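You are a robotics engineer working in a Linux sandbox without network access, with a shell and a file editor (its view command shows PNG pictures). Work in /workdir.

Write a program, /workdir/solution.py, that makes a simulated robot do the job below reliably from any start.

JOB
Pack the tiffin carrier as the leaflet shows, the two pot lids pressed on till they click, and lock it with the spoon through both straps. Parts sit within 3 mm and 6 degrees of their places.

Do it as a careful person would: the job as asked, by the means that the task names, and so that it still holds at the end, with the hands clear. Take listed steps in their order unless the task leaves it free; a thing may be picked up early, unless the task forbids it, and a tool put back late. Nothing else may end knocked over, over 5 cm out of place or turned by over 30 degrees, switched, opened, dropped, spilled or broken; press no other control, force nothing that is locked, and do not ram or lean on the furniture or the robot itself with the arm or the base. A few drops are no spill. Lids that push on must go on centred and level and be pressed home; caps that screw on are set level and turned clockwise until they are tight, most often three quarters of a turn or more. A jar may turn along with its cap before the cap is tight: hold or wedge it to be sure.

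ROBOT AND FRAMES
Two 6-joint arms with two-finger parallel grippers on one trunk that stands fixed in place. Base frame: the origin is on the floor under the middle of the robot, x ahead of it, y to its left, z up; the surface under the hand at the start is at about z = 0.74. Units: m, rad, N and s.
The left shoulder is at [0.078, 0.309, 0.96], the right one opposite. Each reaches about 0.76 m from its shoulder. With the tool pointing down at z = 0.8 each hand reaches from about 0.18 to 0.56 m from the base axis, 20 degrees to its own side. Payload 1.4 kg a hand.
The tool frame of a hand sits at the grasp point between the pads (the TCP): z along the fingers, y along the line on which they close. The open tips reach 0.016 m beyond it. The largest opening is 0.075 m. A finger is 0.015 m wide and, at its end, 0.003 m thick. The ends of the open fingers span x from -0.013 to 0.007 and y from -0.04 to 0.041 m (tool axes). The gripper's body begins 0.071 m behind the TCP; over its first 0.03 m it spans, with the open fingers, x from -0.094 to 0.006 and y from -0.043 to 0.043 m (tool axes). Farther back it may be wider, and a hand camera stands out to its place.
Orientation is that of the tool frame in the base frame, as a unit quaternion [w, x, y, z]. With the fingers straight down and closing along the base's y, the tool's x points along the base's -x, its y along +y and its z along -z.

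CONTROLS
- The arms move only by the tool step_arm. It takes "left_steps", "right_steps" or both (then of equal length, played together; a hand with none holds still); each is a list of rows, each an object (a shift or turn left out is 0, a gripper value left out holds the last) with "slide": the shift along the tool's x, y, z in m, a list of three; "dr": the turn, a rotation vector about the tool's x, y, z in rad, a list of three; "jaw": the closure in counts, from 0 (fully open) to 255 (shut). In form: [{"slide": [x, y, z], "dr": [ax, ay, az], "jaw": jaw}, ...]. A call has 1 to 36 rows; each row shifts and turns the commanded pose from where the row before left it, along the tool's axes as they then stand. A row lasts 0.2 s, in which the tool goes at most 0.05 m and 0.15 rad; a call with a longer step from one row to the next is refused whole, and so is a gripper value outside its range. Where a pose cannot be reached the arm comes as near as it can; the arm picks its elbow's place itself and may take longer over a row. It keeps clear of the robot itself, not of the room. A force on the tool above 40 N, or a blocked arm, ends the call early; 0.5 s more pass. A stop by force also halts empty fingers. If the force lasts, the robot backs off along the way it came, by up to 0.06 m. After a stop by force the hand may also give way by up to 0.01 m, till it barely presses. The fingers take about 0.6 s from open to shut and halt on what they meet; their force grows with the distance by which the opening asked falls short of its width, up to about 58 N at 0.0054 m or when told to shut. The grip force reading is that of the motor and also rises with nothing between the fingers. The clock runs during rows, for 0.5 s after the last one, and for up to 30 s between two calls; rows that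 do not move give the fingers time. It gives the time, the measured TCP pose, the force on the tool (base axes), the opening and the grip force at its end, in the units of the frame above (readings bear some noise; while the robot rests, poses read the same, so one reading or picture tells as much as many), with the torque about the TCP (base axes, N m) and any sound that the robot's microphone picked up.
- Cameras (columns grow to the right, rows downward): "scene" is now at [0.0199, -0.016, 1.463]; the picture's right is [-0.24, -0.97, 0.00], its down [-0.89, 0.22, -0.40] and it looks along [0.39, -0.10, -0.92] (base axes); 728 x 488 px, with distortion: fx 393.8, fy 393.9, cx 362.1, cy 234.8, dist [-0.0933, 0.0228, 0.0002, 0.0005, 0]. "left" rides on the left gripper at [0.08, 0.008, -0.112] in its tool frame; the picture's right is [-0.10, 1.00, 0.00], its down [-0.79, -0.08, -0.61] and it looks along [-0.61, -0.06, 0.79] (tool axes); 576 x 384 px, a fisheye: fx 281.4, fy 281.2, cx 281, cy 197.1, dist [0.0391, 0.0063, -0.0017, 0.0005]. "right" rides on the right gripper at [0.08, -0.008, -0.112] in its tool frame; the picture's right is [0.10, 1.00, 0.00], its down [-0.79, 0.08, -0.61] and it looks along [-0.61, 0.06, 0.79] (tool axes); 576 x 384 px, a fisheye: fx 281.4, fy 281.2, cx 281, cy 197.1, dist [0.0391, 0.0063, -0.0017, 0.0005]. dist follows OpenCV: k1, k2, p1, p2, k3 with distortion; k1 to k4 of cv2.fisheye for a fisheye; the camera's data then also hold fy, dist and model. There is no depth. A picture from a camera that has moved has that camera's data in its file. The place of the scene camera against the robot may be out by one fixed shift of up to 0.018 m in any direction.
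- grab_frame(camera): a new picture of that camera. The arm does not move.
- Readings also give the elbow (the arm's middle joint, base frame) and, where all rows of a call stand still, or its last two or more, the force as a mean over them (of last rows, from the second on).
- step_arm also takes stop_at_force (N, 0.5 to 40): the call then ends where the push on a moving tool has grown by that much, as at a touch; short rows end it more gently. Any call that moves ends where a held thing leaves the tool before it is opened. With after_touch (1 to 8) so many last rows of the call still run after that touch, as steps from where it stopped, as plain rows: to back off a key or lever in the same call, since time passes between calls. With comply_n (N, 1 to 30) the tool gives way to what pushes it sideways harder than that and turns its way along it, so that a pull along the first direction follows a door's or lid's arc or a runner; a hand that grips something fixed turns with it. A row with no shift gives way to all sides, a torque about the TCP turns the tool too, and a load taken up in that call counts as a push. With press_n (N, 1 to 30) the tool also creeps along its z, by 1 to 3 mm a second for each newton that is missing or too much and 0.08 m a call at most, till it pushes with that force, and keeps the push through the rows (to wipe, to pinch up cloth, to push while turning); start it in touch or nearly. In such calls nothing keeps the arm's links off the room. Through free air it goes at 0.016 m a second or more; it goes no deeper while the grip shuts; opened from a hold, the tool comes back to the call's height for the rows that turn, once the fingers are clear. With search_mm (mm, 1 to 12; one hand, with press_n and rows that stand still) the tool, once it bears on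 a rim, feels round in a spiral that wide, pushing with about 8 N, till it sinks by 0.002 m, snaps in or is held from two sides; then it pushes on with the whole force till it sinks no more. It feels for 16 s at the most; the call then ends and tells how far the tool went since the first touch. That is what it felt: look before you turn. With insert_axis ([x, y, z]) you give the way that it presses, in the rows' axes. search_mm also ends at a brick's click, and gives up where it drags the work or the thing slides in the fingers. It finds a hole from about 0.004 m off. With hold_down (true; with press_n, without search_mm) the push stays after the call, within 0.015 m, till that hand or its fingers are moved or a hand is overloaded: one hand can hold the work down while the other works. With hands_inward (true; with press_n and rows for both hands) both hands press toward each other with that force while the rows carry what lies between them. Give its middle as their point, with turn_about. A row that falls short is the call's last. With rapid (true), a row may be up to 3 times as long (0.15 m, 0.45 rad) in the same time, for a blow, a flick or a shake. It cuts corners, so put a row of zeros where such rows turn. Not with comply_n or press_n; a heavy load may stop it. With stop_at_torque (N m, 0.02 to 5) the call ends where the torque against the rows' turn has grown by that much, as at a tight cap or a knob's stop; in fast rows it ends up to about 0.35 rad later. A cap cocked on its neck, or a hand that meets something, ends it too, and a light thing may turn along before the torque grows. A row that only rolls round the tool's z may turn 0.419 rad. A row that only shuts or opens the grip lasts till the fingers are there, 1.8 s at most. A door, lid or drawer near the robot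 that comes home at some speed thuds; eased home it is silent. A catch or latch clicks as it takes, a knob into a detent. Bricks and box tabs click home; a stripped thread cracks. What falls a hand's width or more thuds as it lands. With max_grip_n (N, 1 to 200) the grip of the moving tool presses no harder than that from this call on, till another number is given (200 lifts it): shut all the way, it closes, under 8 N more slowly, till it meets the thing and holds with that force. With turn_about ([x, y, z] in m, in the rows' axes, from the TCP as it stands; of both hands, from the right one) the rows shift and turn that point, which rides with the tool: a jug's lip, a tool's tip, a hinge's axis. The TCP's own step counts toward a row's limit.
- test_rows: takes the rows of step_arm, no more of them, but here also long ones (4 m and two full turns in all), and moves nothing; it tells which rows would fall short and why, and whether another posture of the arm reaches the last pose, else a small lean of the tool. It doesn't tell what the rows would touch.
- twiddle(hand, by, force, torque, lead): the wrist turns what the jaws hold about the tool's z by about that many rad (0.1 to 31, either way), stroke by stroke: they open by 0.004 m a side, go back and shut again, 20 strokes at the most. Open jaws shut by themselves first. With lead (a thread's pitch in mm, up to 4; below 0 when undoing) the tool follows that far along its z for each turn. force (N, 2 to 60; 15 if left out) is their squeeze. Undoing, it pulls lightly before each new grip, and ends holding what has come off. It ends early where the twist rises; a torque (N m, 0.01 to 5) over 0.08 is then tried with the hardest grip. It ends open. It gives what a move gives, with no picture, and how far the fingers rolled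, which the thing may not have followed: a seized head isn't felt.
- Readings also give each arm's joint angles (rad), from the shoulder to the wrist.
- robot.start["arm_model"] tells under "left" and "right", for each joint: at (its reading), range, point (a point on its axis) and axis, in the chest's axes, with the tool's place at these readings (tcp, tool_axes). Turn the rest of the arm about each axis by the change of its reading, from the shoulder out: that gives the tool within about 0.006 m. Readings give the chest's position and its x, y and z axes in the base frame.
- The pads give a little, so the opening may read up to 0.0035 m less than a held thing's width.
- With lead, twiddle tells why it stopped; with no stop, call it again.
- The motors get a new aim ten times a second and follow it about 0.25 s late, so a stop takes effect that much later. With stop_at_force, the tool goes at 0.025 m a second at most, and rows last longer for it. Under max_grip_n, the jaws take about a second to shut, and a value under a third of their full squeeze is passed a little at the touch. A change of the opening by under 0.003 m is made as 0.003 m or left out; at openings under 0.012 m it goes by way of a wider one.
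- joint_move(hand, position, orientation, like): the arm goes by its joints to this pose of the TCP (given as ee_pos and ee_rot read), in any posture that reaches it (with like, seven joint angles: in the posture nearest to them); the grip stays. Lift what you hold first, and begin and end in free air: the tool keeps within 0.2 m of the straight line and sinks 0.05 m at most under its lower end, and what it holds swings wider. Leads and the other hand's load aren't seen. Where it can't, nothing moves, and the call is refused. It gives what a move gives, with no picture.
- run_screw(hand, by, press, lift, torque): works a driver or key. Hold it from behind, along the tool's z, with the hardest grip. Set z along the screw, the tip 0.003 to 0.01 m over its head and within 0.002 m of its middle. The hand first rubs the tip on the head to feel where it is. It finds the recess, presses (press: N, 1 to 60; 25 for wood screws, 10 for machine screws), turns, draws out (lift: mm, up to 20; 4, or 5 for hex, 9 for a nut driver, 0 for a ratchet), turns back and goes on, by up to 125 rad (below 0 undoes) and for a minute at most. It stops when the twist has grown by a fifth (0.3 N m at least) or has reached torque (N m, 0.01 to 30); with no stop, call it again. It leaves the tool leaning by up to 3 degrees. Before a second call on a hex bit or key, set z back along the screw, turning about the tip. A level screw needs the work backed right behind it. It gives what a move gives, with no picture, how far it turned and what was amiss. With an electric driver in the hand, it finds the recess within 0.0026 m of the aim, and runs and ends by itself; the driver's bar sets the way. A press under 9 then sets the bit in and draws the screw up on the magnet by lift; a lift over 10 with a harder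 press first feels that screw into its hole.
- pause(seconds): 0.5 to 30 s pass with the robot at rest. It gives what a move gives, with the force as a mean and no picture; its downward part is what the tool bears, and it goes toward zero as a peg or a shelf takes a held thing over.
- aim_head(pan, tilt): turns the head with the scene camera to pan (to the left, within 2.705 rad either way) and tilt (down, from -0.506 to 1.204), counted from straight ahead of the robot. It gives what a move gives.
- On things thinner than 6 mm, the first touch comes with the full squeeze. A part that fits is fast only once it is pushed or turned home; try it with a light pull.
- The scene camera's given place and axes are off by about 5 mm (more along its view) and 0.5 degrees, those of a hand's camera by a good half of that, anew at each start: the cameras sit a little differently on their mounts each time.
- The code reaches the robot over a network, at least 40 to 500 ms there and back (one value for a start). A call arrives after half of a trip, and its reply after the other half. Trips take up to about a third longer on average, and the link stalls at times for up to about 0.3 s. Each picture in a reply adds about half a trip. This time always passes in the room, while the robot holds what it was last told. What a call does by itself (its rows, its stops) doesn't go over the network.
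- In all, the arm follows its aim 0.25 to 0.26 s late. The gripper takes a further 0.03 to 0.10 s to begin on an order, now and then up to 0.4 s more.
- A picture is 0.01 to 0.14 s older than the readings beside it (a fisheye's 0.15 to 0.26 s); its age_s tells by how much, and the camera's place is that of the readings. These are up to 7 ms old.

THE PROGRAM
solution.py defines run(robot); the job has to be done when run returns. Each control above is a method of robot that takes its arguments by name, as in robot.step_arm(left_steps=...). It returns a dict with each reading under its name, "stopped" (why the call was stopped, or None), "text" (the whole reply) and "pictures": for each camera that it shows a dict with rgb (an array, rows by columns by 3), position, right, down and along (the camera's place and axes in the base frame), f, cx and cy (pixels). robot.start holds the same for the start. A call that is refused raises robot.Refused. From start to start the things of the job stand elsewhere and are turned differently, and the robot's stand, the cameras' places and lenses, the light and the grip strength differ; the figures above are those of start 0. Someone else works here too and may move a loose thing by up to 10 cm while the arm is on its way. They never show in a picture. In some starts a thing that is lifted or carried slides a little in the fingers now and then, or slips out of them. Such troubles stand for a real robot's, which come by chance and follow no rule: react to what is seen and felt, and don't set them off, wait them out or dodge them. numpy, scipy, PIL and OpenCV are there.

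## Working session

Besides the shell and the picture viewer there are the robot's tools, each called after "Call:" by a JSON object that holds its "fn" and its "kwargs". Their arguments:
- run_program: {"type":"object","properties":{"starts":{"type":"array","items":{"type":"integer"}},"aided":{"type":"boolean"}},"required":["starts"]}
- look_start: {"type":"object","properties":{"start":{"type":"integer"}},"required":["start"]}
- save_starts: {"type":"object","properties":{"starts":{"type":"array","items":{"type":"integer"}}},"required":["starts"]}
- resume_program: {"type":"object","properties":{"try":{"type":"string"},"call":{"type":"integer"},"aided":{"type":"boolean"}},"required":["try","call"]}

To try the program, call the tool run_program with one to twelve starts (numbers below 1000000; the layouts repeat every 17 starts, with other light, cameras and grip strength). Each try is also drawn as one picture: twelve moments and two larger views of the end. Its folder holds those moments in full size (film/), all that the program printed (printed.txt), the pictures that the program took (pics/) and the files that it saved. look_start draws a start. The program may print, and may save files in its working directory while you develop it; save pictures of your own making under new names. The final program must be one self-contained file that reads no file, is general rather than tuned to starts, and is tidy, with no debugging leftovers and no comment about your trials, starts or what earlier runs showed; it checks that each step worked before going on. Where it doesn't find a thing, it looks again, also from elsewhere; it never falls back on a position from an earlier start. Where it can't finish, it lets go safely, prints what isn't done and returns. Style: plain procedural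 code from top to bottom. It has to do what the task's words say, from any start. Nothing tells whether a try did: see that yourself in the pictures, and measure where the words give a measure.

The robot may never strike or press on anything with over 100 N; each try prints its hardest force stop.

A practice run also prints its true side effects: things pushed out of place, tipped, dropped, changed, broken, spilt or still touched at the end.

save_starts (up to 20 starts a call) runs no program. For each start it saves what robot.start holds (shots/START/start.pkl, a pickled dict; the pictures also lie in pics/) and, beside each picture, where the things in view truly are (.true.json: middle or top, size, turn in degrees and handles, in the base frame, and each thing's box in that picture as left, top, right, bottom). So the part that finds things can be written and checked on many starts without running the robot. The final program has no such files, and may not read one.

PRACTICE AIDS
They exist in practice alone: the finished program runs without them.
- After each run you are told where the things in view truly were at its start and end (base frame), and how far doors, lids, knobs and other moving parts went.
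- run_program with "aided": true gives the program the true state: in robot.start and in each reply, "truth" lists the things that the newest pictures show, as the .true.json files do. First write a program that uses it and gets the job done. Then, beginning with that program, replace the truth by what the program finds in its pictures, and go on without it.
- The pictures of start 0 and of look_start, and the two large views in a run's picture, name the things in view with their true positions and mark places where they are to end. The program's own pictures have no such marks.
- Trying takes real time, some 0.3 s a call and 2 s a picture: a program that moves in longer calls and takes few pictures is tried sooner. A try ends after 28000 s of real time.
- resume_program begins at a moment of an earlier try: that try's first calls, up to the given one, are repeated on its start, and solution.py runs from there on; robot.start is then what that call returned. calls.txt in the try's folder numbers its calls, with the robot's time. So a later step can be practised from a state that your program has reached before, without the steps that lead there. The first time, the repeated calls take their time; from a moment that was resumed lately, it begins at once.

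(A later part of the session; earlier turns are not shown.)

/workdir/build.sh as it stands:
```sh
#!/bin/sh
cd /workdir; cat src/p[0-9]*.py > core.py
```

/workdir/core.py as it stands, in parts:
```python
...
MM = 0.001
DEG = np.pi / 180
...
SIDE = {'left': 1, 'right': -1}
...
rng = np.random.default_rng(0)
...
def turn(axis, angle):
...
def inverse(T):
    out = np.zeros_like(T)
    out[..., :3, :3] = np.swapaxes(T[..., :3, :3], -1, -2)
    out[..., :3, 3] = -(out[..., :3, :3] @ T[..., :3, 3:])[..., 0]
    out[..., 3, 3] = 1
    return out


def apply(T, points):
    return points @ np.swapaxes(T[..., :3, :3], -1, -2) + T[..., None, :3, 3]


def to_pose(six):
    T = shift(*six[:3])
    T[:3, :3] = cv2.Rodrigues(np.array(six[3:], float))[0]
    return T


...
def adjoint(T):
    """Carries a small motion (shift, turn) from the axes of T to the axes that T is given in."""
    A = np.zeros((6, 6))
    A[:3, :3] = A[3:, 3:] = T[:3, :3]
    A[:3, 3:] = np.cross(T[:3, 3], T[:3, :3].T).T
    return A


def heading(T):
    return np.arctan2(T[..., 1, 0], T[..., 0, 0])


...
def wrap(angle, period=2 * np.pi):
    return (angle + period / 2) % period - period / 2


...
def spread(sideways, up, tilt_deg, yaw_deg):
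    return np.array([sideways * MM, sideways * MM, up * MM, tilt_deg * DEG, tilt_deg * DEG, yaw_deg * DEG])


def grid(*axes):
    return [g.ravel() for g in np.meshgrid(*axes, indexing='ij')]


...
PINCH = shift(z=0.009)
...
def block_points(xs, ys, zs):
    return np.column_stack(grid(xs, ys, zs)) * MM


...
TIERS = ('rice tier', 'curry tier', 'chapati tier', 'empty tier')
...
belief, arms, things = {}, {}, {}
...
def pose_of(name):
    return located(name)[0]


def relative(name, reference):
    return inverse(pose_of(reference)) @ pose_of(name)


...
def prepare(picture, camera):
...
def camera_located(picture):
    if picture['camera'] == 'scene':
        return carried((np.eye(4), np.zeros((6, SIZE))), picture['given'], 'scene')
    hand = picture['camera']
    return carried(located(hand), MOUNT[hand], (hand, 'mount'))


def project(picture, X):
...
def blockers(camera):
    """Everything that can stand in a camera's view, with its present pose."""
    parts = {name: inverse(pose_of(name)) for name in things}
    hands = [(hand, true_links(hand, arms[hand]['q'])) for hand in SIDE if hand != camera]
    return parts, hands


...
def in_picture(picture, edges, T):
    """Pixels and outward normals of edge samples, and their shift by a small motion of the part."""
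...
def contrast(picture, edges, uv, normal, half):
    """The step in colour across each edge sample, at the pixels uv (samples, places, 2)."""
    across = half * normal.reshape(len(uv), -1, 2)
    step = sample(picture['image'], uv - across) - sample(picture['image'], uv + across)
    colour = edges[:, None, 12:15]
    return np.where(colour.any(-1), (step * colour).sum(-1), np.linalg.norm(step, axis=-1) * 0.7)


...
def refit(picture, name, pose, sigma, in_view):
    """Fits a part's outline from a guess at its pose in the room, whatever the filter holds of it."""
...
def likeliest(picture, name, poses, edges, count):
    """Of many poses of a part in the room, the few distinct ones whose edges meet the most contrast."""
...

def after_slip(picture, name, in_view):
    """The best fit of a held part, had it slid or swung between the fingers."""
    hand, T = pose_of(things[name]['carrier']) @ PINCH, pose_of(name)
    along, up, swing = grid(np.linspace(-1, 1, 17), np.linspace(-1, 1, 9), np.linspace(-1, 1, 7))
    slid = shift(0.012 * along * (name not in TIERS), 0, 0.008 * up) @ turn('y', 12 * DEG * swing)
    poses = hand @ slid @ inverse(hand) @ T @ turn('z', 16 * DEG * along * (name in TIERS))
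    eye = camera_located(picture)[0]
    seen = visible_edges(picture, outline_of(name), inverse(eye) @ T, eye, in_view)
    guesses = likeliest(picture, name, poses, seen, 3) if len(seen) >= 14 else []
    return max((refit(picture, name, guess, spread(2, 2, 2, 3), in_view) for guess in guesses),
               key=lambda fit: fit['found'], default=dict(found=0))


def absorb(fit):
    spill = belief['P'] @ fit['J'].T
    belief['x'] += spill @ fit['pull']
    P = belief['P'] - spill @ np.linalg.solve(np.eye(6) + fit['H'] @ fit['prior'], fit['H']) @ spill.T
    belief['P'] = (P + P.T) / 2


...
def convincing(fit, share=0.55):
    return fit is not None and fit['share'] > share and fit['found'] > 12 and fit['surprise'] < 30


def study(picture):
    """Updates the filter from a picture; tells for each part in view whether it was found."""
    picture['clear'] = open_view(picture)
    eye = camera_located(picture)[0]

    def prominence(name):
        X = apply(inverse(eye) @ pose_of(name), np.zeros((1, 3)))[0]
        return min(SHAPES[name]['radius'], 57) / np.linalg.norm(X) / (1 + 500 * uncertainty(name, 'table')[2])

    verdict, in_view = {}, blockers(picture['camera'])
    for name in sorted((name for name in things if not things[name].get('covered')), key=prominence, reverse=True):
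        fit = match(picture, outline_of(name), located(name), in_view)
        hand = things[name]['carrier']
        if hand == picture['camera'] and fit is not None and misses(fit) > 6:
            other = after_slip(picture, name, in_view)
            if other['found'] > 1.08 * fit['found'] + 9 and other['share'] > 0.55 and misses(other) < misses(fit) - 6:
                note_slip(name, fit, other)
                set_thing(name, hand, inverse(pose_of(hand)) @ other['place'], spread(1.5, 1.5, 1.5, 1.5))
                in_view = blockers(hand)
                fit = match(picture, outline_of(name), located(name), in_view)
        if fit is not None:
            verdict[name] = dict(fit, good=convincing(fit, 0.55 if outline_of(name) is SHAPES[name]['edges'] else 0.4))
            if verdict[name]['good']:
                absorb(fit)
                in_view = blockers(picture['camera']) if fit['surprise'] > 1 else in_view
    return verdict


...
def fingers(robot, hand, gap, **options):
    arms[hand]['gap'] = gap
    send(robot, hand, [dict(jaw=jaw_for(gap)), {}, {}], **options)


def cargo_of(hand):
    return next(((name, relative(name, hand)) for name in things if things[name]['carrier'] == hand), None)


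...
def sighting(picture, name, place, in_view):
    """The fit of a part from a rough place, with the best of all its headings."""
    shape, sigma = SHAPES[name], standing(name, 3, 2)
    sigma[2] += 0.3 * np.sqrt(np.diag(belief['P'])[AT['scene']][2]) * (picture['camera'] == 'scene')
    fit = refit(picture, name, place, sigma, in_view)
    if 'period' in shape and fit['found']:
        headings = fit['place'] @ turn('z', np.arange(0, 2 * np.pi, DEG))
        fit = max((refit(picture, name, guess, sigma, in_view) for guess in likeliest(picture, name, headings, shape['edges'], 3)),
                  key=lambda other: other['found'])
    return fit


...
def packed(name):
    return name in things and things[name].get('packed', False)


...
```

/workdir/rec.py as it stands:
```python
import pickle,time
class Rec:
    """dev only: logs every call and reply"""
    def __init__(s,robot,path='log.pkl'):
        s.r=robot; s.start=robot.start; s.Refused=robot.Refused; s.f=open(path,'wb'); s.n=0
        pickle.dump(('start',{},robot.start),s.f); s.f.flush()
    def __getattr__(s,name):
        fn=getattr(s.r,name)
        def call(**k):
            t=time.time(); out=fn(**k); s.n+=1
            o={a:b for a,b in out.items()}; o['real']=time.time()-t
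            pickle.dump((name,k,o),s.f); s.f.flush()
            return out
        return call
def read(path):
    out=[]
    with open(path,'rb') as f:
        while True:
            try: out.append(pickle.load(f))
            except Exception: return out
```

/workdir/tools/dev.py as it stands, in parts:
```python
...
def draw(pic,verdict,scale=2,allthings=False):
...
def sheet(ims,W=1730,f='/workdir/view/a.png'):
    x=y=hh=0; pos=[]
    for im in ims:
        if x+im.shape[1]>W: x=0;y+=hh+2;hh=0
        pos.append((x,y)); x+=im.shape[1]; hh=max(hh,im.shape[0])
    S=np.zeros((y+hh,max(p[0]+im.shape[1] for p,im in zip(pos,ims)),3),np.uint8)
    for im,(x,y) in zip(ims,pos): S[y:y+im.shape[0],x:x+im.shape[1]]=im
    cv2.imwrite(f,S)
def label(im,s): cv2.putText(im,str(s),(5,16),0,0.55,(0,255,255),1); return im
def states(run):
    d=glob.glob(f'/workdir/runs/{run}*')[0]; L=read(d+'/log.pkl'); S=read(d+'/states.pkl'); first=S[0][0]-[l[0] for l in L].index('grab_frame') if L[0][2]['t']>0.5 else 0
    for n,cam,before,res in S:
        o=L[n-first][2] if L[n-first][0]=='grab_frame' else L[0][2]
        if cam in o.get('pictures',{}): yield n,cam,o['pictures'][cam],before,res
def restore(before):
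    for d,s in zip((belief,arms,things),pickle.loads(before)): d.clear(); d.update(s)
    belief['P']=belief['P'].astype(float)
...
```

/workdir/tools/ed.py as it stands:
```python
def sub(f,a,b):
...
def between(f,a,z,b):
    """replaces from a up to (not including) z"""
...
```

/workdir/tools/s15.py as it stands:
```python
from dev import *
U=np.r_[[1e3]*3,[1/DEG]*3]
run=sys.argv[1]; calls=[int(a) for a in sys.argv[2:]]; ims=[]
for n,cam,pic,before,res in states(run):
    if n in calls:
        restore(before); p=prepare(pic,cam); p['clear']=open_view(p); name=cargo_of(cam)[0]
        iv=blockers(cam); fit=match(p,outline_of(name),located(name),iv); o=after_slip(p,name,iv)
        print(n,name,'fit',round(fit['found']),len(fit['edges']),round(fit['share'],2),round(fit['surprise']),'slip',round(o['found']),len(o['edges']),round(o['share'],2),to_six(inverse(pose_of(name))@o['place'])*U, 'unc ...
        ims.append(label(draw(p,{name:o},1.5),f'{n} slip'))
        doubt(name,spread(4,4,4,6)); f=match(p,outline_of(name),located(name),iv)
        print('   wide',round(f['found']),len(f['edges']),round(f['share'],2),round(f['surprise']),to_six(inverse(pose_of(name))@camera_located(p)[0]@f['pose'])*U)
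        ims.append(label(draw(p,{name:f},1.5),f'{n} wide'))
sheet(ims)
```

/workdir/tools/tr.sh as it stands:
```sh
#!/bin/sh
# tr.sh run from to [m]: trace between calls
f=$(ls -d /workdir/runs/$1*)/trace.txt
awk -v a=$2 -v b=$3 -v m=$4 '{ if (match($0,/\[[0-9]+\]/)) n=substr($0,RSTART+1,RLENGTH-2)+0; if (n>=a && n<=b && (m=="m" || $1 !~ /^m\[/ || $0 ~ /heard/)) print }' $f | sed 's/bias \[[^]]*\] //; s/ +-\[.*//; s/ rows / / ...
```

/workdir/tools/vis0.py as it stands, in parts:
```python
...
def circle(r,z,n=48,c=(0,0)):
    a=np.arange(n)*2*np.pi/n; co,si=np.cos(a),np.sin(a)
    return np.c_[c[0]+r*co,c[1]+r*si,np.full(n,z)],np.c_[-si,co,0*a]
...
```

```bash
cd /workdir/tools; cat > s19.py <<'E'
from dev import *
import collections
tot=collections.Counter(); bad=collections.defaultdict(list); none=collections.defaultdict(list)
for d in sorted(glob.glob('/workdir/runs/027_*')):
    for n,cam,before,res in read(d+'/states.pkl'):
        if cam not in SIDE: continue
        b,a,t=pickle.loads(before)
        for name,th in t.items():
            if th['carrier']==cam:
                tot[name[:9]]+=1
                if name not in res: none[name[:9]].append(f'{d[-2:]}:{n}')
                elif not res[name][1]: bad[name[:9]].append(f'{d[-2:]}:{n}({res[name][2]:.2f})')
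for k in tot: print(k,tot[k],'bad',len(bad[k]),' '.join(bad[k][:24]),'| none',len(none[k]),none[k][:5])
E
python s19.py; grep -h "SLIP" ../runs/027_*/trace.txt | cut -c1-100 | head -60
```

```text
frame 62 bad 0  | none 0 []
rice tier 172 bad 0  | none 0 []
inner lid 311 bad 1 72:279(0.87) | none 0 []
curry tie 204 bad 9 68:172(0.53) 70:264(0.34) 70:266(0.44) 70:268(0.48) 70:270(0.35) 70:272(0.80) 70:274(0.75) 70:329(0.81) 81:193(0.49) | none 0 []
chapati t 145 bad 1 76:270(0.54) | none 0 []
empty tie 257 bad 2 81:385(0.54) 84:330(0.54) | none 0 []
red pot 125 bad 4 68:404(0.34) 74:436(0.32) 81:403(0.37) 82:479(0.32) | none 1 ['72:455']
green pot 179 bad 8 72:516(0.18) 74:486(0.18) 74:489(0.24) 74:491(0.21) 82:533(0.26) 82:539(0.37) 82:541(0.39) 84:440(0.18) | none 0 []
green lid 112 bad 0  | none 0 []
red lid 235 bad 9 74:595(0.62) 74:597(0.52) 74:607(0.43) 74:609(0.50) 74:617(0.40) 74:619(0.42) 74:629(0.48) 74:631(0.37) 84:493(0.46) | none 0 []
top lid 48 bad 0  | none 0 []
handle 110 bad 3 74:729(0.34) 74:783(0.39) 84:576(0.33) | none 0 []
spoon 195 bad 5 76:1098(0.38) 76:1109(0.39) 76:1242(0.30) 76:1246(0.32) 76:1254(0.35) | none 0 []
   SLIP curry tier 77 103 [-0.3 -1.5  1.5 -1.9  0.6  0.2]
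   SLIP curry tier 58 88 [-5.8 -1.4 -0.1 -1.6  6.6 -0.1]
   SLIP empty tier 79 96 [ 0.2  0.5  1.6 -0.2 -0.8  0.4]
   SLIP empty tier 82 98 [ 1.5  0.4  0.8  0.  -1.4  0.6]
   SLIP empty tier 76 94 [ 0.3 -0.8  0.9 -0.9 -0.5 -0.2]
   SLIP empty tier 80 97 [ 1.2  0.5  1.2 -0.1 -1.3  0.7]
   SLIP empty tier 74 98 [ 1.  -0.2  1.  -0.2 -1.2  0.1]
   SLIP empty tier 71 91 [ 1.1 -0.2  0.9 -0.2 -1.2  0.1]
   SLIP empty tier 74 98 [ 0.8 -0.   1.1 -0.2 -1.   0.2]
   SLIP handle 60 77 [-0.8  1.1 -8.4 -0.6  6.5  0.7]
   SLIP curry tier 68 89 [ 2.5  0.6 -0.4  0.6 -3.1  0.3]
   SLIP chapati tier 37 85 [ 3.3 -0.6 -2.1 -0.4 -4.2 -1.5]
   SLIP rice tier 54 77 [-0.  -1.1 -1.1 -0.3  0.2  2.8]
   SLIP inner lid 2 33 57 [ 0.4  0.  -0.3  0.   5.   0. ]
   SLIP inner lid 3 22 66 [-1.6  0.3  0.9  0.2  3.8 -0. ]
   SLIP curry tier 81 100 [-0.5  0.   0.5 -0.1  0.1 -0. ]
   SLIP empty tier 66 83 [-2.8  0.6  1.2  0.1  0.4  0.5]
   SLIP top lid 52 68 [-0.3  0.  -2.1  0.3  1.2  0. ]
```

```bash
cd /workdir/tools; cat > ov2.py <<'E'
from dev import *
# ov2.py batch x0.6 start:call ...
ims=[]; sc=1.0
for a in sys.argv[2:]:
    if a.startswith('x'): sc=float(a[1:]); continue
    s,c=a.split(':')
    for f in sorted(glob.glob(f'/workdir/runs/{sys.argv[1]}_start{s}/ov/{int(c):04d}*.jpg')):
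        im=cv2.resize(cv2.imread(f),None,fx=sc,fy=sc,interpolation=cv2.INTER_AREA); cv2.putText(im,s,(im.shape[1]-40,16),0,0.55,(0,255,255),1); ims.append(im)
sheet(ims)
E
python ov2.py 027 x0.66 68:172 81:193 72:279 68:404 72:516 74:486 74:595 74:729 74:783 84:576 82:533 84:440
```

```text
(no output)
```

View /workdir/view/a.png

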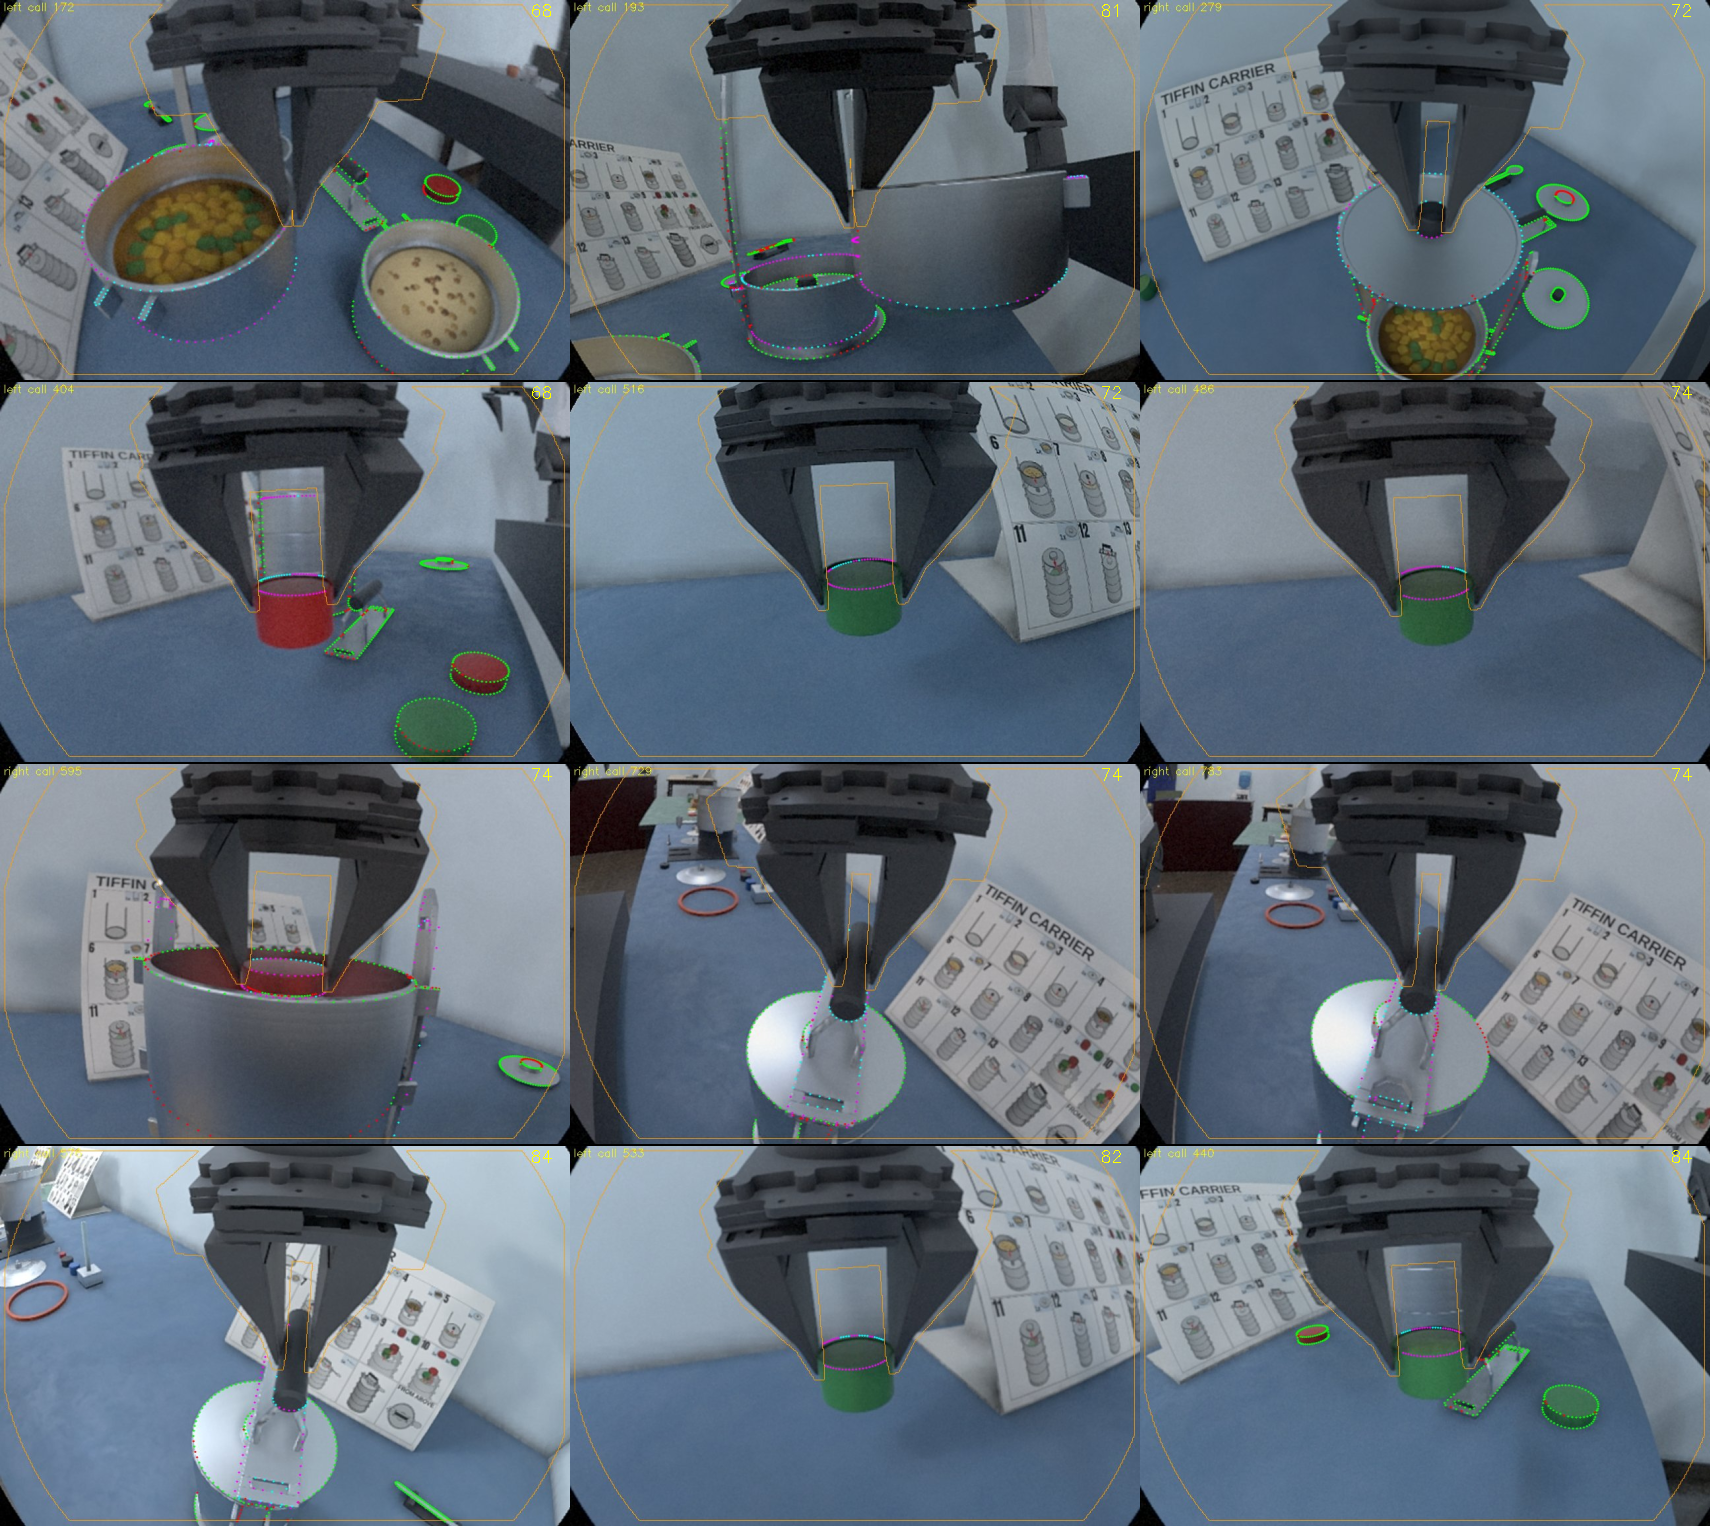

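```bash
cd /workdir; cp -r src /tmp/src_027; cd tools; python - <<'E'
from ed import *
sub('p3_filter','''def after_slip(picture, name, in_view):
    """The best fit of a held part, had it slid or swung between the fingers."""
    hand, T = pose_of(things[name]['carrier']) @ PINCH, pose_of(name)
    along, up, swing = grid(np.linspace(-1, 1, 17), np.linspace(-1, 1, 9), np.linspace(-1, 1, 7))
''','''def after_slip(picture, name, in_view, effort):
    """The best fit of a held part, had it slid or swung between the fingers."""
    hand, T = pose_of(things[name]['carrier']) @ PINCH, pose_of(name)
    along, up, swing = grid(*[np.linspace(-1, 1, count * effort + 1) for count in (12, 8, 8)])
''')
sub('p3_filter','''guesses = likeliest(picture, name, poses, seen, 3) if len(seen) >= 14 else []''','''guesses = likeliest(picture, name, poses, seen, 3 * effort) if len(seen) >= 14 else []''')
sub('p3_filter','''other = after_slip(picture, name, in_view)''','''other = after_slip(picture, name, in_view, 1 if convincing(fit, 0.65) else 2)''')
E
cat ed.py; cd ..; ./build.sh; cd tools; sed -i 's/o=after_slip(p,name,iv)/t0=time.time(); o=after_slip(p,name,iv,2); print(round(time.time()-t0,2),end=" ")/' s15.py;  python s15.py 027_start70 264 266 268 270 272 | grep -v wide; python s15.py 027_start68 172 | grep -v wide
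```

```text
def sub(f,a,b):
    f='/workdir/src/'+f.replace('.py','')+'.py'; s=open(f).read(); assert s.count(a)==1,(f,s.count(a),a); open(f,'w').write(s.replace(a,b))
def between(f,a,z,b):
    """replaces from a up to (not including) z"""
    f='/workdir/src/'+f.replace('.py','')+'.py'; s=open(f).read(); assert s.count(a)==1,(f,s.count(a),a); i=s.index(a); j=s.index(z,i+1) if z else len(s); open(f,'w').write(s[:i]+b+s[j:])
0.44 264 curry tier fit 41 125 0.34 22 slip 45 126 0.35 [-0.45  2.02  1.06  2.    2.33  1.53] unc [0.78 0.66 0.72 0.52 0.51 0.51]
0.37 266 curry tier fit 48 127 0.44 18 slip 51 124 0.51 [ 4.52  0.49 -4.08 -1.04 -6.89  4.57] unc [1.09 0.92 1.   0.72 0.71 0.71]
0.37 268 curry tier fit 71 128 0.48 26 slip 70 127 0.48 [ 3.45 -0.56 -4.98 -0.59 -2.85  1.97] unc [1.32 1.12 1.21 0.88 0.87 0.87]
0.34 270 curry tier fit 57 123 0.35 18 slip 52 124 0.46 [ 2.74  0.61 -3.56  0.41 -1.74  1.7 ] unc [1.52 1.29 1.39 1.01 1.   1.  ]
0.39 272 curry tier fit 106 129 0.8 38 slip 90 125 0.56 [ 3.77 -1.16 -5.87 -0.65 -4.06  2.31] unc [1.7  1.45 1.55 1.13 1.12 1.12]
0.42 172 curry tier fit 57 118 0.52 3 slip 63 119 0.45 [-1.38 -1.04  0.59 -0.64  1.19 -0.01] unc [0.82 0.75 0.76 0.54 0.52 0.53]
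```

```bash
cd /workdir/tools; python - <<'E'
from ed import *
between('p3_filter','def after_slip(','def absorb(','''def best_refit(picture, name, guesses, sigma, in_view):
    return max((refit(picture, name, guess, sigma, in_view) for guess in guesses), key=lambda fit: fit['found'])


def after_slip(picture, name, fit, in_view):
    """The best fit of a held part, had it slid or swung between the fingers; a tier slides round its own axis."""
    eye, T, edges = camera_located(picture)[0], pose_of(name), fit['edges']
    root = adjoint(relative(things[name]['carrier'], name) @ PINCH) * (5 * MM, 0.3 * MM, 4.5 * MM, DEG, 5 * DEG, 2 * DEG)
    if name in TIERS:
        root[:, 0] = (0, 0, 0, 0, 0, 5 * DEG)
    slips = (rng.normal(size=(30000, 6)) * rng.uniform(0.3, 1.2, (30000, 1))) @ root.T
    uv, normal, slope, _ = in_picture(picture, edges, inverse(eye) @ T)
    steps = np.tanh(contrast(picture, edges, uv[:, None] + normal[:, None] * np.arange(-40, 41)[:, None], normal, 1.5) / 20)
    offsets = np.clip(slope @ adjoint(inverse(eye) @ T) @ slips.T + 40.5, 0, 80).astype(int)
    best = np.argsort(-np.take_along_axis(steps, offsets, 1).sum(0))[:400]
    guesses = likeliest(picture, name, T @ np.array([to_pose(slip) for slip in slips[best]]), edges, 4)
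    return best_refit(picture, name, guesses, spread(2, 2, 2, 3), in_view)


''')
sub('p3_filter','''other = after_slip(picture, name, in_view, 1 if convincing(fit, 0.65) else 2)''','''other = after_slip(picture, name, fit, in_view)''')
sub('p6_find','''        fit = max((refit(picture, name, guess, sigma, in_view) for guess in likeliest(picture, name, headings, shape['edges'], 3)),
                  key=lambda other: other['found'])
''','''        fit = best_refit(picture, name, likeliest(picture, name, headings, shape['edges'], 3), sigma, in_view)
''')
E
cd ..; ./build.sh; cd tools; sed -i 's/after_slip(p,name,iv,2)/after_slip(p,name,fit,iv)/' s15.py;  python s15.py 027_start70 264 266 268 270 272 329 331| grep -v wide; python s15.py 027_start68 172 | grep -v wide;  python s15.py 027_start74 486 595 729 783 | grep -v wide
```

```text
0.09 264 curry tier fit 41 125 0.34 22 slip 103 127 0.82 [ 4.11 -1.3  -6.03 -0.68 -3.83  2.59] unc [0.78 0.66 0.72 0.52 0.51 0.51]
0.08 266 curry tier fit 48 127 0.44 18 slip 107 128 0.79 [ 4.03 -1.26 -6.07 -0.6  -3.81  2.59] unc [1.09 0.92 1.   0.72 0.71 0.71]
0.08 268 curry tier fit 71 128 0.48 26 slip 97 124 0.75 [ 4.06 -1.2  -6.   -0.59 -3.76  2.57] unc [1.32 1.12 1.21 0.88 0.87 0.87]
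0.07 270 curry tier fit 57 123 0.35 18 slip 99 123 0.76 [ 4.13 -1.16 -5.98 -0.6  -3.82  2.54] unc [1.52 1.29 1.39 1.01 1.   1.  ]
0.09 272 curry tier fit 106 129 0.8 38 slip 105 126 0.78 [ 3.64 -1.26 -6.13 -0.76 -3.71  2.22] unc [1.7  1.45 1.55 1.13 1.12 1.12]
0.07 329 curry tier fit 99 126 0.81 47 slip 96 124 0.81 [-3.   -1.15  0.33 -1.37  3.38 -0.07] unc [0.8  0.64 0.72 0.51 0.51 0.51]
0.07 331 curry tier fit 58 126 0.4 63 slip 88 124 0.79 [-5.78 -1.44 -0.16 -1.66  6.6  -0.08] unc [1.11 0.9  0.99 0.72 0.71 0.71]
0.16 172 curry tier fit 57 118 0.52 3 slip 60 118 0.47 [-1.43 -1.22  0.4  -0.67  1.16  0.01] unc [0.82 0.75 0.76 0.54 0.52 0.53]
0.08 486 green pot fit 9 49 0.18 0 slip 35 76 0.46 [ -6.75  -1.03 -17.06  -1.46  -4.39  -1.38] unc [2.43 1.65 1.72 2.46 2.38 2.6 ]
0.05 595 red lid fit 12 40 0.62 0 slip 14 35 0.41 [-4.96 -0.28 -8.1  -2.35  1.64  2.57] unc [1.16 0.59 0.57 0.58 0.65 2.77]
0.08 729 handle fit 38 76 0.34 10 slip 44 80 0.53 [-2.79 -0.29 -1.64 -0.29  4.67 -0.51] unc [0.66 0.62 0.81 0.53 0.71 0.52]
0.05 783 handle fit 43 75 0.39 0 slip 48 77 0.5 [-0.71  0.33 -3.63  0.59  3.69  0.36] unc [0.63 0.6  0.67 0.53 0.68 0.51]
```

```bash
cd /workdir/tools; ./tr.sh 027_start74 712 850 | cut -c1-120 | head -100
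```

```text
   p[713] right frae:0.86/0 hane:0.81/0
   p[716] right topd:0.69/3 frae:0.87/9 hane:0.68/0
  in hand [ 0.6  0.4  0.4 -0.3  0.5 -0. ] 0.015
   p[718] right topd:0.97/2 hane:0.68/3 frae:0.80/1
   p[721] right topd:0.97/1 hane:0.63/1 frae!:0.43/0
  aligned[721] handle @frame 0,247: [-1.5 0.3 -0.5 -0.6 -0.5 -0.3]
   p[723] right topd:0.95/1 hane:0.58/2 frae!:0.54/2
  step[723] handle @frame 0,232: [-0.9 0.2 -0.2 -0.5 -1.1 0.1]
   p[725] right topd:0.97/1 hane:0.58/0 frae:0.63/0
  aligned[725] handle @frame 0,232: [-0.3 0.1 -0.8 -0.3 -0.3 0.3]
   p[727] right topd:0.97/0 hane:0.49/6 frae:0.77/1
  step[727] handle @frame 0,220: [-1.6 0.3 7.5 -0.4 -0.9 -0.4]
   p[729] right topd:0.93/0 hane!:0.34/10 frae:0.69/1
  step[729] handle @frame 0,220: [-2.5 0.6 7.8 -0.1 1.0 -0.5]
  BLOCKED[729] handle @frame 0,220: [-2.5 0.6 7.8 -0.1 1.0 -0.5]
   p[731] right topd:0.95/1 hane:0.54/3 frae!:0.59/0
   p[733] right topd:0.88/1 hane:0.43/0 frae:0.67/10
   p[737] right topd:0.97/0 hane:0.47/0 frae!:0.53/1
  aligned[737] handle @frame 0,232: [1.0 0.2 0.1 0.3 -1.0 -0.2]
   p[739] right topd:0.94/0 hane:0.47/2 frae!:0.48/1
  step[739] handle @frame 1,220: [-1.5 0.6 9.9 0.5 -0.1 -0.6]
   p[741] right topd:0.96/0 hane:0.58/11 frae:0.83/1
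  step[741] handle @frame 1,220: [-2.3 1.0 9.1 0.9 -0.0 -1.1]
  BLOCKED[741] handle @frame 1,220: [-2.3 1.0 9.1 0.9 -0.0 -1.1]
   p[743] right topd:0.94/1 hane:0.55/0 frae!:0.54/0
   p[747] right topd:1.00/0 hane:0.61/0
   p[749] right topd:0.98/0 hane:0.61/0 frae!:0.77/1
  aligned[749] handle @frame 0,232: [-1.7 -0.5 1.1 0.3 0.1 -0.0]
   p[751] right topd:0.99/0 hane:0.66/1 frae!:0.77/1
  step[751] handle @frame -1,220: [-2.0 -0.0 9.9 0.6 0.1 0.2]
   p[753] right topd:0.97/0 hane:0.66/1
  step[753] handle @frame -1,220: [-2.2 0.1 10.1 0.6 0.3 0.2]
  BLOCKED[753] handle @frame -1,220: [-2.2 0.1 10.1 0.6 0.3 0.2]
   p[755] right topd:0.97/1 hane:0.66/0 frae!:0.64/1
   p[757] right topd:0.98/1 hane:0.60/0 frae!:0.48/0
  aligned[757] handle @frame 0,232: [0.6 1.3 -0.6 0.5 -0.2 -0.1]
   p[759] right topd:1.00/0 hane:0.62/2 frae!:0.60/1
  step[759] handle @frame 0,220: [-1.6 0.6 10.1 0.4 0.3 -0.4]
   p[761] right topd:0.97/0 hane:0.59/2
  step[761] handle @frame 0,220: [-1.9 0.9 10.4 0.7 0.8 -0.5]
  BLOCKED[761] handle @frame 0,220: [-1.9 0.9 10.4 0.7 0.8 -0.5]
   p[763] right topd:0.96/1 hane:0.62/0 frae!:0.64/1
   p[765] right topd:0.95/0 hane:0.66/0
  aligned[765] handle @frame 0,232: [0.8 -1.2 -1.1 -0.0 0.3 0.2]
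   p[767] right topd:0.88/0 hane:0.57/0
  step[767] handle @frame 0,220: [0.4 3.1 1.6 -0.0 -1.3 -0.5]
   p[769] right topd:0.91/2 hane:0.55/0
   p[773] right topd:0.91/1 hane:0.56/0
   p[777] right topd:0.88/1 hane:0.62/0
   p[781] right topd:0.92/0 hane:0.61/0
  aligned[781] handle @frame 0,220: [0.4 1.5 0.2 0.2 -0.3 -0.2]
 == checkpoint handle_hover at call 781
   p[783] right topd:0.89/0 hane!:0.39/0 frae!:0.60/1
  step[783] handle @frame 0,207: [0.6 2.7 0.1 -0.1 -0.3 -0.2]
   p[786] right topd:0.91/0 hane!:0.38/10
  left[786] handle @frame 0,207: [-0.8 -5.0 -0.3 -1.5 -0.1 0.6]
   p[788] right topd:0.96/0 hane!:0.38/12
  left[788] handle @frame 0,207: [-0.8 -5.0 -0.3 -1.5 -0.1 0.6]
Mishap: the handle does not sit right.
 == checkpoint errand at call 790
   p[791] scene topd:0.93/1 frae:0.91/2 hane:0.91/12
===== handle right 0.4 lean 24 [-3.7  0.  47.2] frame [352.7 -33.5]
   p[793] right topd:1.00/2 hane:0.66/5
   p[795] right topd:1.00/7 hane:0.54/1
   p[797] right topd:1.00/1 hane:0.53/1
   p[799] right hane:0.53/8 topd:0.96/4 frae!:0.38/5
   p[801] right topd:0.95/0 hane:0.65/1 frae!:0.43/2
  in hand [-1.3 -1.1  1.3 -1.   0.6 -0.4] 0.0147
   p[803] right topd:0.98/2 hane:0.65/0
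   p[805] right topd:0.98/1 hane:0.52/1
  aligned[805] handle @frame 0,220: [0.5 0.6 1.3 0.3 -0.5 0.1]
 == checkpoint handle_hover at call 805
   p[807] right topd:0.97/0 hane:0.63/0 frae!:0.74/3
  step[807] handle @frame 0,207: [0.2 0.2 -0.6 0.1 -1.0 -0.0]
   p[810] right topd:0.98/0 hane:0.66/2
  left[810] handle @frame 0,207: [-0.2 0.2 -0.8 -0.6 -0.8 -0.0]
   p[812] right topd:1.00/0 hane:0.58/1
  left[812] handle @frame 0,207: [-0.4 0.1 -0.7 -0.6 -0.6 -0.0]
 == checkpoint errand at call 812
   p[813] scene topd:0.97/0 hane:0.91/2 frae:0.85/1
===== spoon right 2.9 lean 0 [72.  0.  8.] frame [344.5 -44.7]
   p[815] right 
   p[817] right 
   p[819] right 
   p[821] right 
   p[823] right spon:1.00/1
   p[826] right spon:0.94/1
  in hand [-0.3  0.2  3.2 -2.   1.3 -0. ] 0.0258
   p[830] left topd:0.90/1 hane:0.57/4 frae:0.59/1 spon:0.62/3
   p[831] scene hane:0.89/0 topd:1.00/0 spon:1.00/1 frae:0.86/1
   p[832] right spon:0.86/2 frae!:0.52/2
   p[834] left hane:0.58/0 topd:0.89/1 frae:0.56/1 spon:0.49/1
   p[835] scene hane:0.91/0 topd:0.98/0 spon:1.00/0 frae:0.87/0
   p[836] right spon:0.90/1 frae!:0.50/3
  aligned[836] spoon @frame 176,213: [0.7 -0.4 -1.6 -0.1 0.3 -0.3]
   p[838] left hane:0.55/0 topd:0.93/1 frae!:0.51/0 spon:0.62/2
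   p[839] scene hane:0.87/0 topd:1.00/0 spon:0.97/0 frae:0.84/0
   p[840] right spon:0.87/0 frae!:0.18/0
  step[840] spoon @frame 158,213: [-1.1 1.4 -1.9 -0.2 0.6 -0.1]
  aligned[840] spoon @frame 158,213: [-1.1 1.4 -1.9 -0.2 0.6 -0.1]
```

```bash
cd /workdir/tools; cat > s20.py <<'E'
from dev import *
for run in sys.argv[1:]:
  out=[]
  for n,cam,pic,before,res in states(run):
    if cam!='scene': continue
    restore(before)
    if not packed('rice tier') or cargo_of('right'): continue
    p=prepare(pic,cam); v=study(p); f=v.get('frame')
    o=sighting(p,'frame',pose_of('frame'),blockers(cam))
    if f is None or not o['found']: out.append(f'{n}:none'); continue
    a=wrap(heading(o['place'])-heading(pose_of('frame')),np.pi)/DEG
    st=f['edges'][:,16]==0; so=o['edges'][:,16]==0
    out.append(f"{n}:{f['hits'][st].sum():.0f}/{st.sum()}"+(f">{o['hits'][so].sum():.0f}/{so.sum()}@{a:.0f}" if abs(a)>2 else ''))
  print(run,' '.join(out))
E
python s20.py 027_start70 027_start72 027_start74 027_start76 027_start81 027_start83 027_start84 027_start68
```

```text
027_start70 187:59/110>58/110@-3 223:52/92 249:42/79 298:30/109>67/110@10 350:31/108>66/110@19 411:37/96>59/102@16 451:34/82>55/96@16 475:36/96>64/104@17 517:33/86>59/98@16 561:27/70>42/91@24 585:26/85>49/92@15 664:34/87>56/98@8 736:30/86>60/98@19 828:33/86>52/98@19 883:21/56>34/69@49 916:22/74>49/93@18 946:22/56>37/81@51 974:23/74>48/93@18 1006:22/57>25/57@18 1161:16/74>46/93@18 1210:20/56>32/74@37 1246:22/56>38/76@20 1265:26/74>45/93@18 1298:18/60>40/84@18 1364:25/67>51/86@19 1384:22/64>40/84@24 1387:23/64>38/84@19 1388:23/64>42/83@20 1389:25/64>41/83@18 1390:24/64>40/83@17 1391:23/64>36/84@18
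027_start72 159:36/107 190:33/72 218:56/107 263:40/79 299:38/71 338:47/86 375:34/86>47/87@4 382:31/86>45/87@4 405:37/86>48/86@4 446:33/74 469:32/74>47/93@5 504:29/56>32/93@53 531:29/74>45/88@6 598:27/56>39/77@6 630:31/56>31/93@52 690:27/62 730:30/75>36/99@42 786:25/64 912:18/48>36/87@30 916:23/53>38/77@3 922:25/61>49/87@2
027_start74 123:45/85>55/92@3 160:34/62>30/82@69 186:9/25>14/22@9 222:36/72 256:39/74>29/75@-3 302:45/86>49/93@11 346:31/62>38/67@13 368:47/85>58/98@10 409:30/73>44/93@9 442:29/74>48/93@11 474:26/56>26/62@75 497:36/74>48/92@10 532:25/56>23/65@74 556:33/74>43/76@10 641:26/56>46/72@11 677:30/56>46/72@12 705:41/72>35/93@55 791:29/60>45/80@11 813:35/62 920:28/52>37/66@13 924:33/59>44/71@12 930:35/63>35/65@7
027_start76 126:41/88>59/104@11 159:31/70>30/101@74 185:45/92 224:54/96 255:55/96 277:4/13>8/26@-18 320:39/86>49/104@5 348:31/57>26/77@75 370:32/70 423:40/73 452:38/74 484:23/56>28/65@76 506:35/74 535:26/62>36/86@8 586:23/56>22/55@76 623:22/60>38/85@6 650:37/74 680:23/66>35/82@5 911:28/65>30/89@8 1262:22/59>21/61@-3 1266:23/65>31/79@14 1272:29/65>33/83@8
027_start81 144:56/108>57/115@13 173:56/94 205:53/107 253:53/98 282:37/77 325:34/69 352:30/58>37/67@3 391:27/61>26/66@69 416:38/74>47/92@4 441:25/59>33/77@3 464:36/74>39/93@4 507:21/56>26/70@58 540:22/61>34/79@3 567:23/56>25/64@70 610:31/72>46/91@3 641:22/65>35/83@3 644:22/65>33/82@4 645:24/65>39/82@3 646:23/64>37/82@3 647:21/64>40/83@5 648:22/64>35/80@3 649:22/64>33/80@4 650:24/64>32/81@4 651:25/64>37/81@4 652:22/64>32/81@5 653:22/64>33/81@5 654:22/64>31/81@4 655:25/64>32/81@4 656:22/64>33/83@5
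027_start83 119:51/108 146:32/71>30/95@57 172:46/108 209:49/81 235:34/66 267:41/70 297:32/56>26/84@56 313:47/86 328:51/86 351:46/86 401:37/75 423:36/75 477:28/56>27/56@71 496:41/75 517:34/75 628:40/75 751:41/74 797:32/65 902:35/74 1045:39/74 1152:35/74 1191:32/56>21/80@64 1381:33/74 1422:36/74 1463:40/74
027_start84 124:48/92 139:55/112 168:45/80 196:66/112 232:41/80 257:52/101 289:33/68>39/67@-2 319:41/90 359:32/64>29/58@-3 388:36/80>40/80@6 422:30/59 448:45/80>36/80@5 473:28/62>40/86@9 503:36/71 534:35/63 561:41/78 600:33/72>36/71@4 724:20/33 728:20/33 734:34/71>30/67@2
027_start68 128:42/91 156:38/74>41/102@54 181:69/106 217:44/78 245:37/64 281:35/68 313:38/77 335:40/85 374:25/56>27/87@67 412:37/73 439:28/58>31/99@55 461:35/73 488:25/57 496:38/73 506:37/73 516:37/73 526:40/73 536:37/73 546:37/73 556:38/73 566:39/73 576:38/73 586:39/73 596:38/73 606:37/73 616:38/73
```

```bash
cd /workdir/tools; cat > s21.py <<'E'
from dev import *
import re
for run in sys.argv[1:]:
  out=[]; ims=[]
  tr=open(glob.glob(f'/workdir/runs/{run}*')[0]+'/trace.txt').read()
  calls=[int(m) for m in re.findall(r'left\[(\d+)\] [a-z 0-9]+ @(?!table)',tr)][1::2]
  for n,cam,pic,before,res in states(run):
    if n not in calls: continue
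    restore(before)
    p=prepare(pic,cam); v=study(p); f=v.get('frame'); iv=blockers(cam); eye=camera_located(p)[0]; T=pose_of('frame')
    best=[]
    for a in np.arange(-40,41,2.5):
        o=refit(p,'frame',T@turn('z',a*DEG),spread(0.7,0.3,0.2,1.5),iv)
        if o['found']:
            st=o['edges'][:,16]==0; best.append((o['hits'][st].sum()-0.4*st.sum(),wrap(heading(o['place'])-heading(T),np.pi)/DEG,o['hits'][st].sum(),st.sum()))
    if not best: out.append(f'{n}:none'); continue
    b=max(best); z=max([x for x in best if abs(x[1])<2.5],default=(0,0,0,0))
    out.append(f"{n}:{z[2]:.0f}/{z[3]}"+(f">{b[2]:.0f}/{b[3]}@{b[1]:.0f}" if abs(b[1])>2.5 else ''))
  print(run,' '.join(out))
E
python s21.py 027_start70 027_start72 027_start74 027_start76 027_start81 027_start83 027_start84 027_start68
```

```text
027_start70 186:46/64 222:55/109 410:13/65>38/84@40 450:19/89>52/91@19 516:9/58>43/68@21 560:25/79>35/79@5 882:3/22>12/20@19 945:25/64>23/47@17 1005:18/42>22/41@17 1209:25/66>23/48@-39 1245:10/48>36/54@22 1297:7/32>16/38@-30 1361:0/0>10/14@23 1383:0/0>8/15@22
027_start72 158:49/70 189:68/108 262:37/51 298:67/102 337:32/46 374:36/88 445:33/43 503:21/34>27/47@-3 597:20/43 629:29/48>32/48@-41 689:12/39>24/58@-6 729:12/34 785:0/0>2/14@23 917:12/24
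027_start74 122:40/61 159:56/108 221:46/56 255:77/102 301:34/47 345:54/81 408:24/40 473:22/43>29/48@-36 531:24/47>30/58@-27 640:25/47 676:13/48>23/50@3 704:15/34 788:0/0>7/18@-19 812:0/0>5/16@-15 925:20/35
027_start76 125:48/58 158:58/108 223:41/52 254:60/102 319:35/56 347:38/66 422:21/27 483:19/36>24/48@-39 534:21/71>22/48@36 585:8/24>14/36@-18 622:17/70>23/59@34 649:17/37>18/37@3 679:6/9 1267:20/44
027_start81 143:54/76 172:63/108 252:49/64 281:58/100 324:28/44 351:47/80 390:15/17 440:32/48 506:29/50 539:26/42 566:22/51>31/48@41 609:22/42 640:0/0>9/16@-8
027_start83 118:68/80 145:54/109 208:49/58 234:62/99 266:36/48 296:29/67>35/57@-40 400:31/45 476:25/45>28/50@-34 796:19/40>26/58@24 1190:26/51>32/50@-29
027_start84 123:45/57 167:85/109 231:48/53 256:73/102 288:33/46 318:55/80 358:20/20 421:29/51>32/48@-36 472:38/76 502:35/49 533:30/61>26/48@40 560:24/35 599:8/13>13/19@-7 729:17/42>12/17@40
027_start68 127:49/62 155:67/109 216:43/55 244:58/90 280:38/50 312:52/71 373:20/29 438:38/74 487:18/54>19/46@21
```

```bash
cd /workdir/tools; cat > s22.py <<'E'
from dev import *
import re
for run in sys.argv[1:]:
  out={'scene':[],'right':[]}
  tr=open(glob.glob(f'/workdir/runs/{run}*')[0]+'/trace.txt').read()
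  calls=[int(m) for m in re.findall(r'left\[(\d+)\] [a-z 0-9]+ @(?!table)',tr)][1::2]
  for n,cam,pic,before,res in states(run):
    if n not in calls and cam!='scene': continue
    restore(before)
    if not packed('rice tier') or cargo_of('right') or len(out[cam])>17: continue
    top=[t for t in TIERS if packed(t)][-1]
    p=prepare(pic,cam); v=study(p); iv=blockers(cam); T=pose_of(top)
    f=refit(p,top,T,spread(1,1,0.3,1.5),iv); o=sighting(p,top,T,iv)
    if not o['found'] or not f['found']: out[cam].append(f'{n}:none'); continue
    a=wrap(heading(o['place'])-heading(T),np.pi)/DEG
    lug=lambda f:(f['edges'][:,2]>0.047)&(f['edges'][:,2]<0.049)
    out[cam].append(f"{n}:{f['hits'][lug(f)].sum():.0f}/{lug(f).sum()}"+(f">{o['hits'][lug(o)].sum():.0f}/{lug(o).sum()}@{a:.0f}" if abs(a)>2.5 else ''))
  print(run,'S',' '.join(out['scene'])); print('     R',' '.join(out['right']))
E
python s22.py 027_start70 027_start72 027_start74 027_start76 027_start81 027_start83 
```

```text
027_start70 S 187:31/34 223:31/33 249:30/34 298:4/34>24/27@11 350:15/35>30/37@21 411:33/38 451:31/37 475:30/37 517:26/34 561:27/34 585:26/34 664:7/33>31/33@-8 736:27/34 828:25/34 883:15/15 916:23/33 946:15/16 974:26/35
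     R 186:22/22 222:33/35 410:21/22 450:27/35 516:41/41 560:25/29 882:25/26 945:23/28 1005:16/26 1209:24/28 1245:18/26 1297:21/33 1361:0/0>6/11@24 1383:0/0
027_start72 S 159:27/31 190:29/31 218:29/31 263:30/31 299:28/31 338:29/34 375:24/34 382:28/34 405:29/34 446:27/33 469:28/31 504:16/17 531:28/31 598:16/17 630:16/17 690:27/28 730:27/31 786:21/23
     R 158:21/22 189:32/33 262:21/22 298:29/30 337:22/22 374:26/30 445:44/44 503:26/29 597:23/24 629:28/30 689:15/15 729:17/27 785:none 917:2/7>3/15@25
027_start74 S 123:30/31 160:27/28 186:17/17 222:26/30 256:16/16 302:28/32 346:18/20 368:29/31 409:26/28 442:29/31 474:16/17 497:29/31 532:17/17 556:26/31 641:13/17 677:13/17 705:24/31 791:21/23>5/13@9
     R 122:22/22 159:31/33 221:20/22 255:28/29 301:20/21 345:28/29 408:44/44 473:23/23 531:25/29 640:20/31 676:27/29 704:31/42 788:0/5>0/11@15 812:0/0>5/6@-4 925:3/13>7/15@-6
027_start76 S 126:27/32 159:26/31 185:21/22 224:29/35 255:26/33 277:0/0>0/0@-22 320:34/36 348:19/19 370:19/19 423:23/34 452:27/34 484:19/19 506:28/35 535:18/30 586:13/19 623:21/30 650:22/35 680:19/27
     R 125:14/22 158:33/35 223:19/22 254:26/30 319:34/35 347:28/30 422:8/20 483:26/27 534:26/33 585:17/17 622:22/32 649:28/43 679:0/0>14/36@-26 1267:4/11>7/31@-25
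027_start81 S 144:30/32 173:29/31 205:29/31 253:30/34 282:25/32 325:23/34 352:12/18 391:26/27 416:30/30 441:22/22 464:28/30 507:13/16 540:27/27 567:14/16 610:23/29 641:17/23>1/14@11 644:20/23 645:19/23
     R 143:22/22 172:31/32 252:21/22 281:32/32 324:21/22 351:29/31 390:22/22 440:23/24 506:27/30 539:25/28 566:27/30 609:33/36 640:0/0>2/20@-18
027_start83 S 119:25/34 146:24/34 172:29/34 209:30/31 235:30/33 267:29/34 297:17/18 313:29/32 328:29/32 351:29/32 401:29/34 423:29/34 477:18/18 496:33/34 517:33/34 628:32/34 751:34/35 797:23/30
     R 118:19/22 145:31/33 208:18/22 234:30/31 266:18/22 296:31/32 400:42/43 476:23/24 796:9/13>9/33@20 1190:25/25
```

```bash
cd /workdir/tools; cat > s23.py <<'E'
from dev import *
ims=[]
for run,calls in (('027_start68',(490,492,496)),('027_start82',(579,584)),('027_start80',(458,459,460,461))):
  for n,cam,pic,before,res in states(run):
    if n in calls:
        restore(before); p=prepare(pic,cam); v=study(p); im=draw(dict(p,camera='scene'),v,1 if cam!='scene' else 0.79)
        s=1 if cam!='scene' else 0.79
        X=apply(inverse(camera_located(p)[0]),block_points((160,),np.arange(-435,436,10),(860,)))
        for q in project(p,X[X[:,2]>0.01]): cv2.circle(im,tuple((q*s).round().astype(int)),1,(0,255,255),-1)
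        ims.append(label(im,f'{run} {n}'))
sheet(ims)
E
python s23.py
```

```text
(no output)
```

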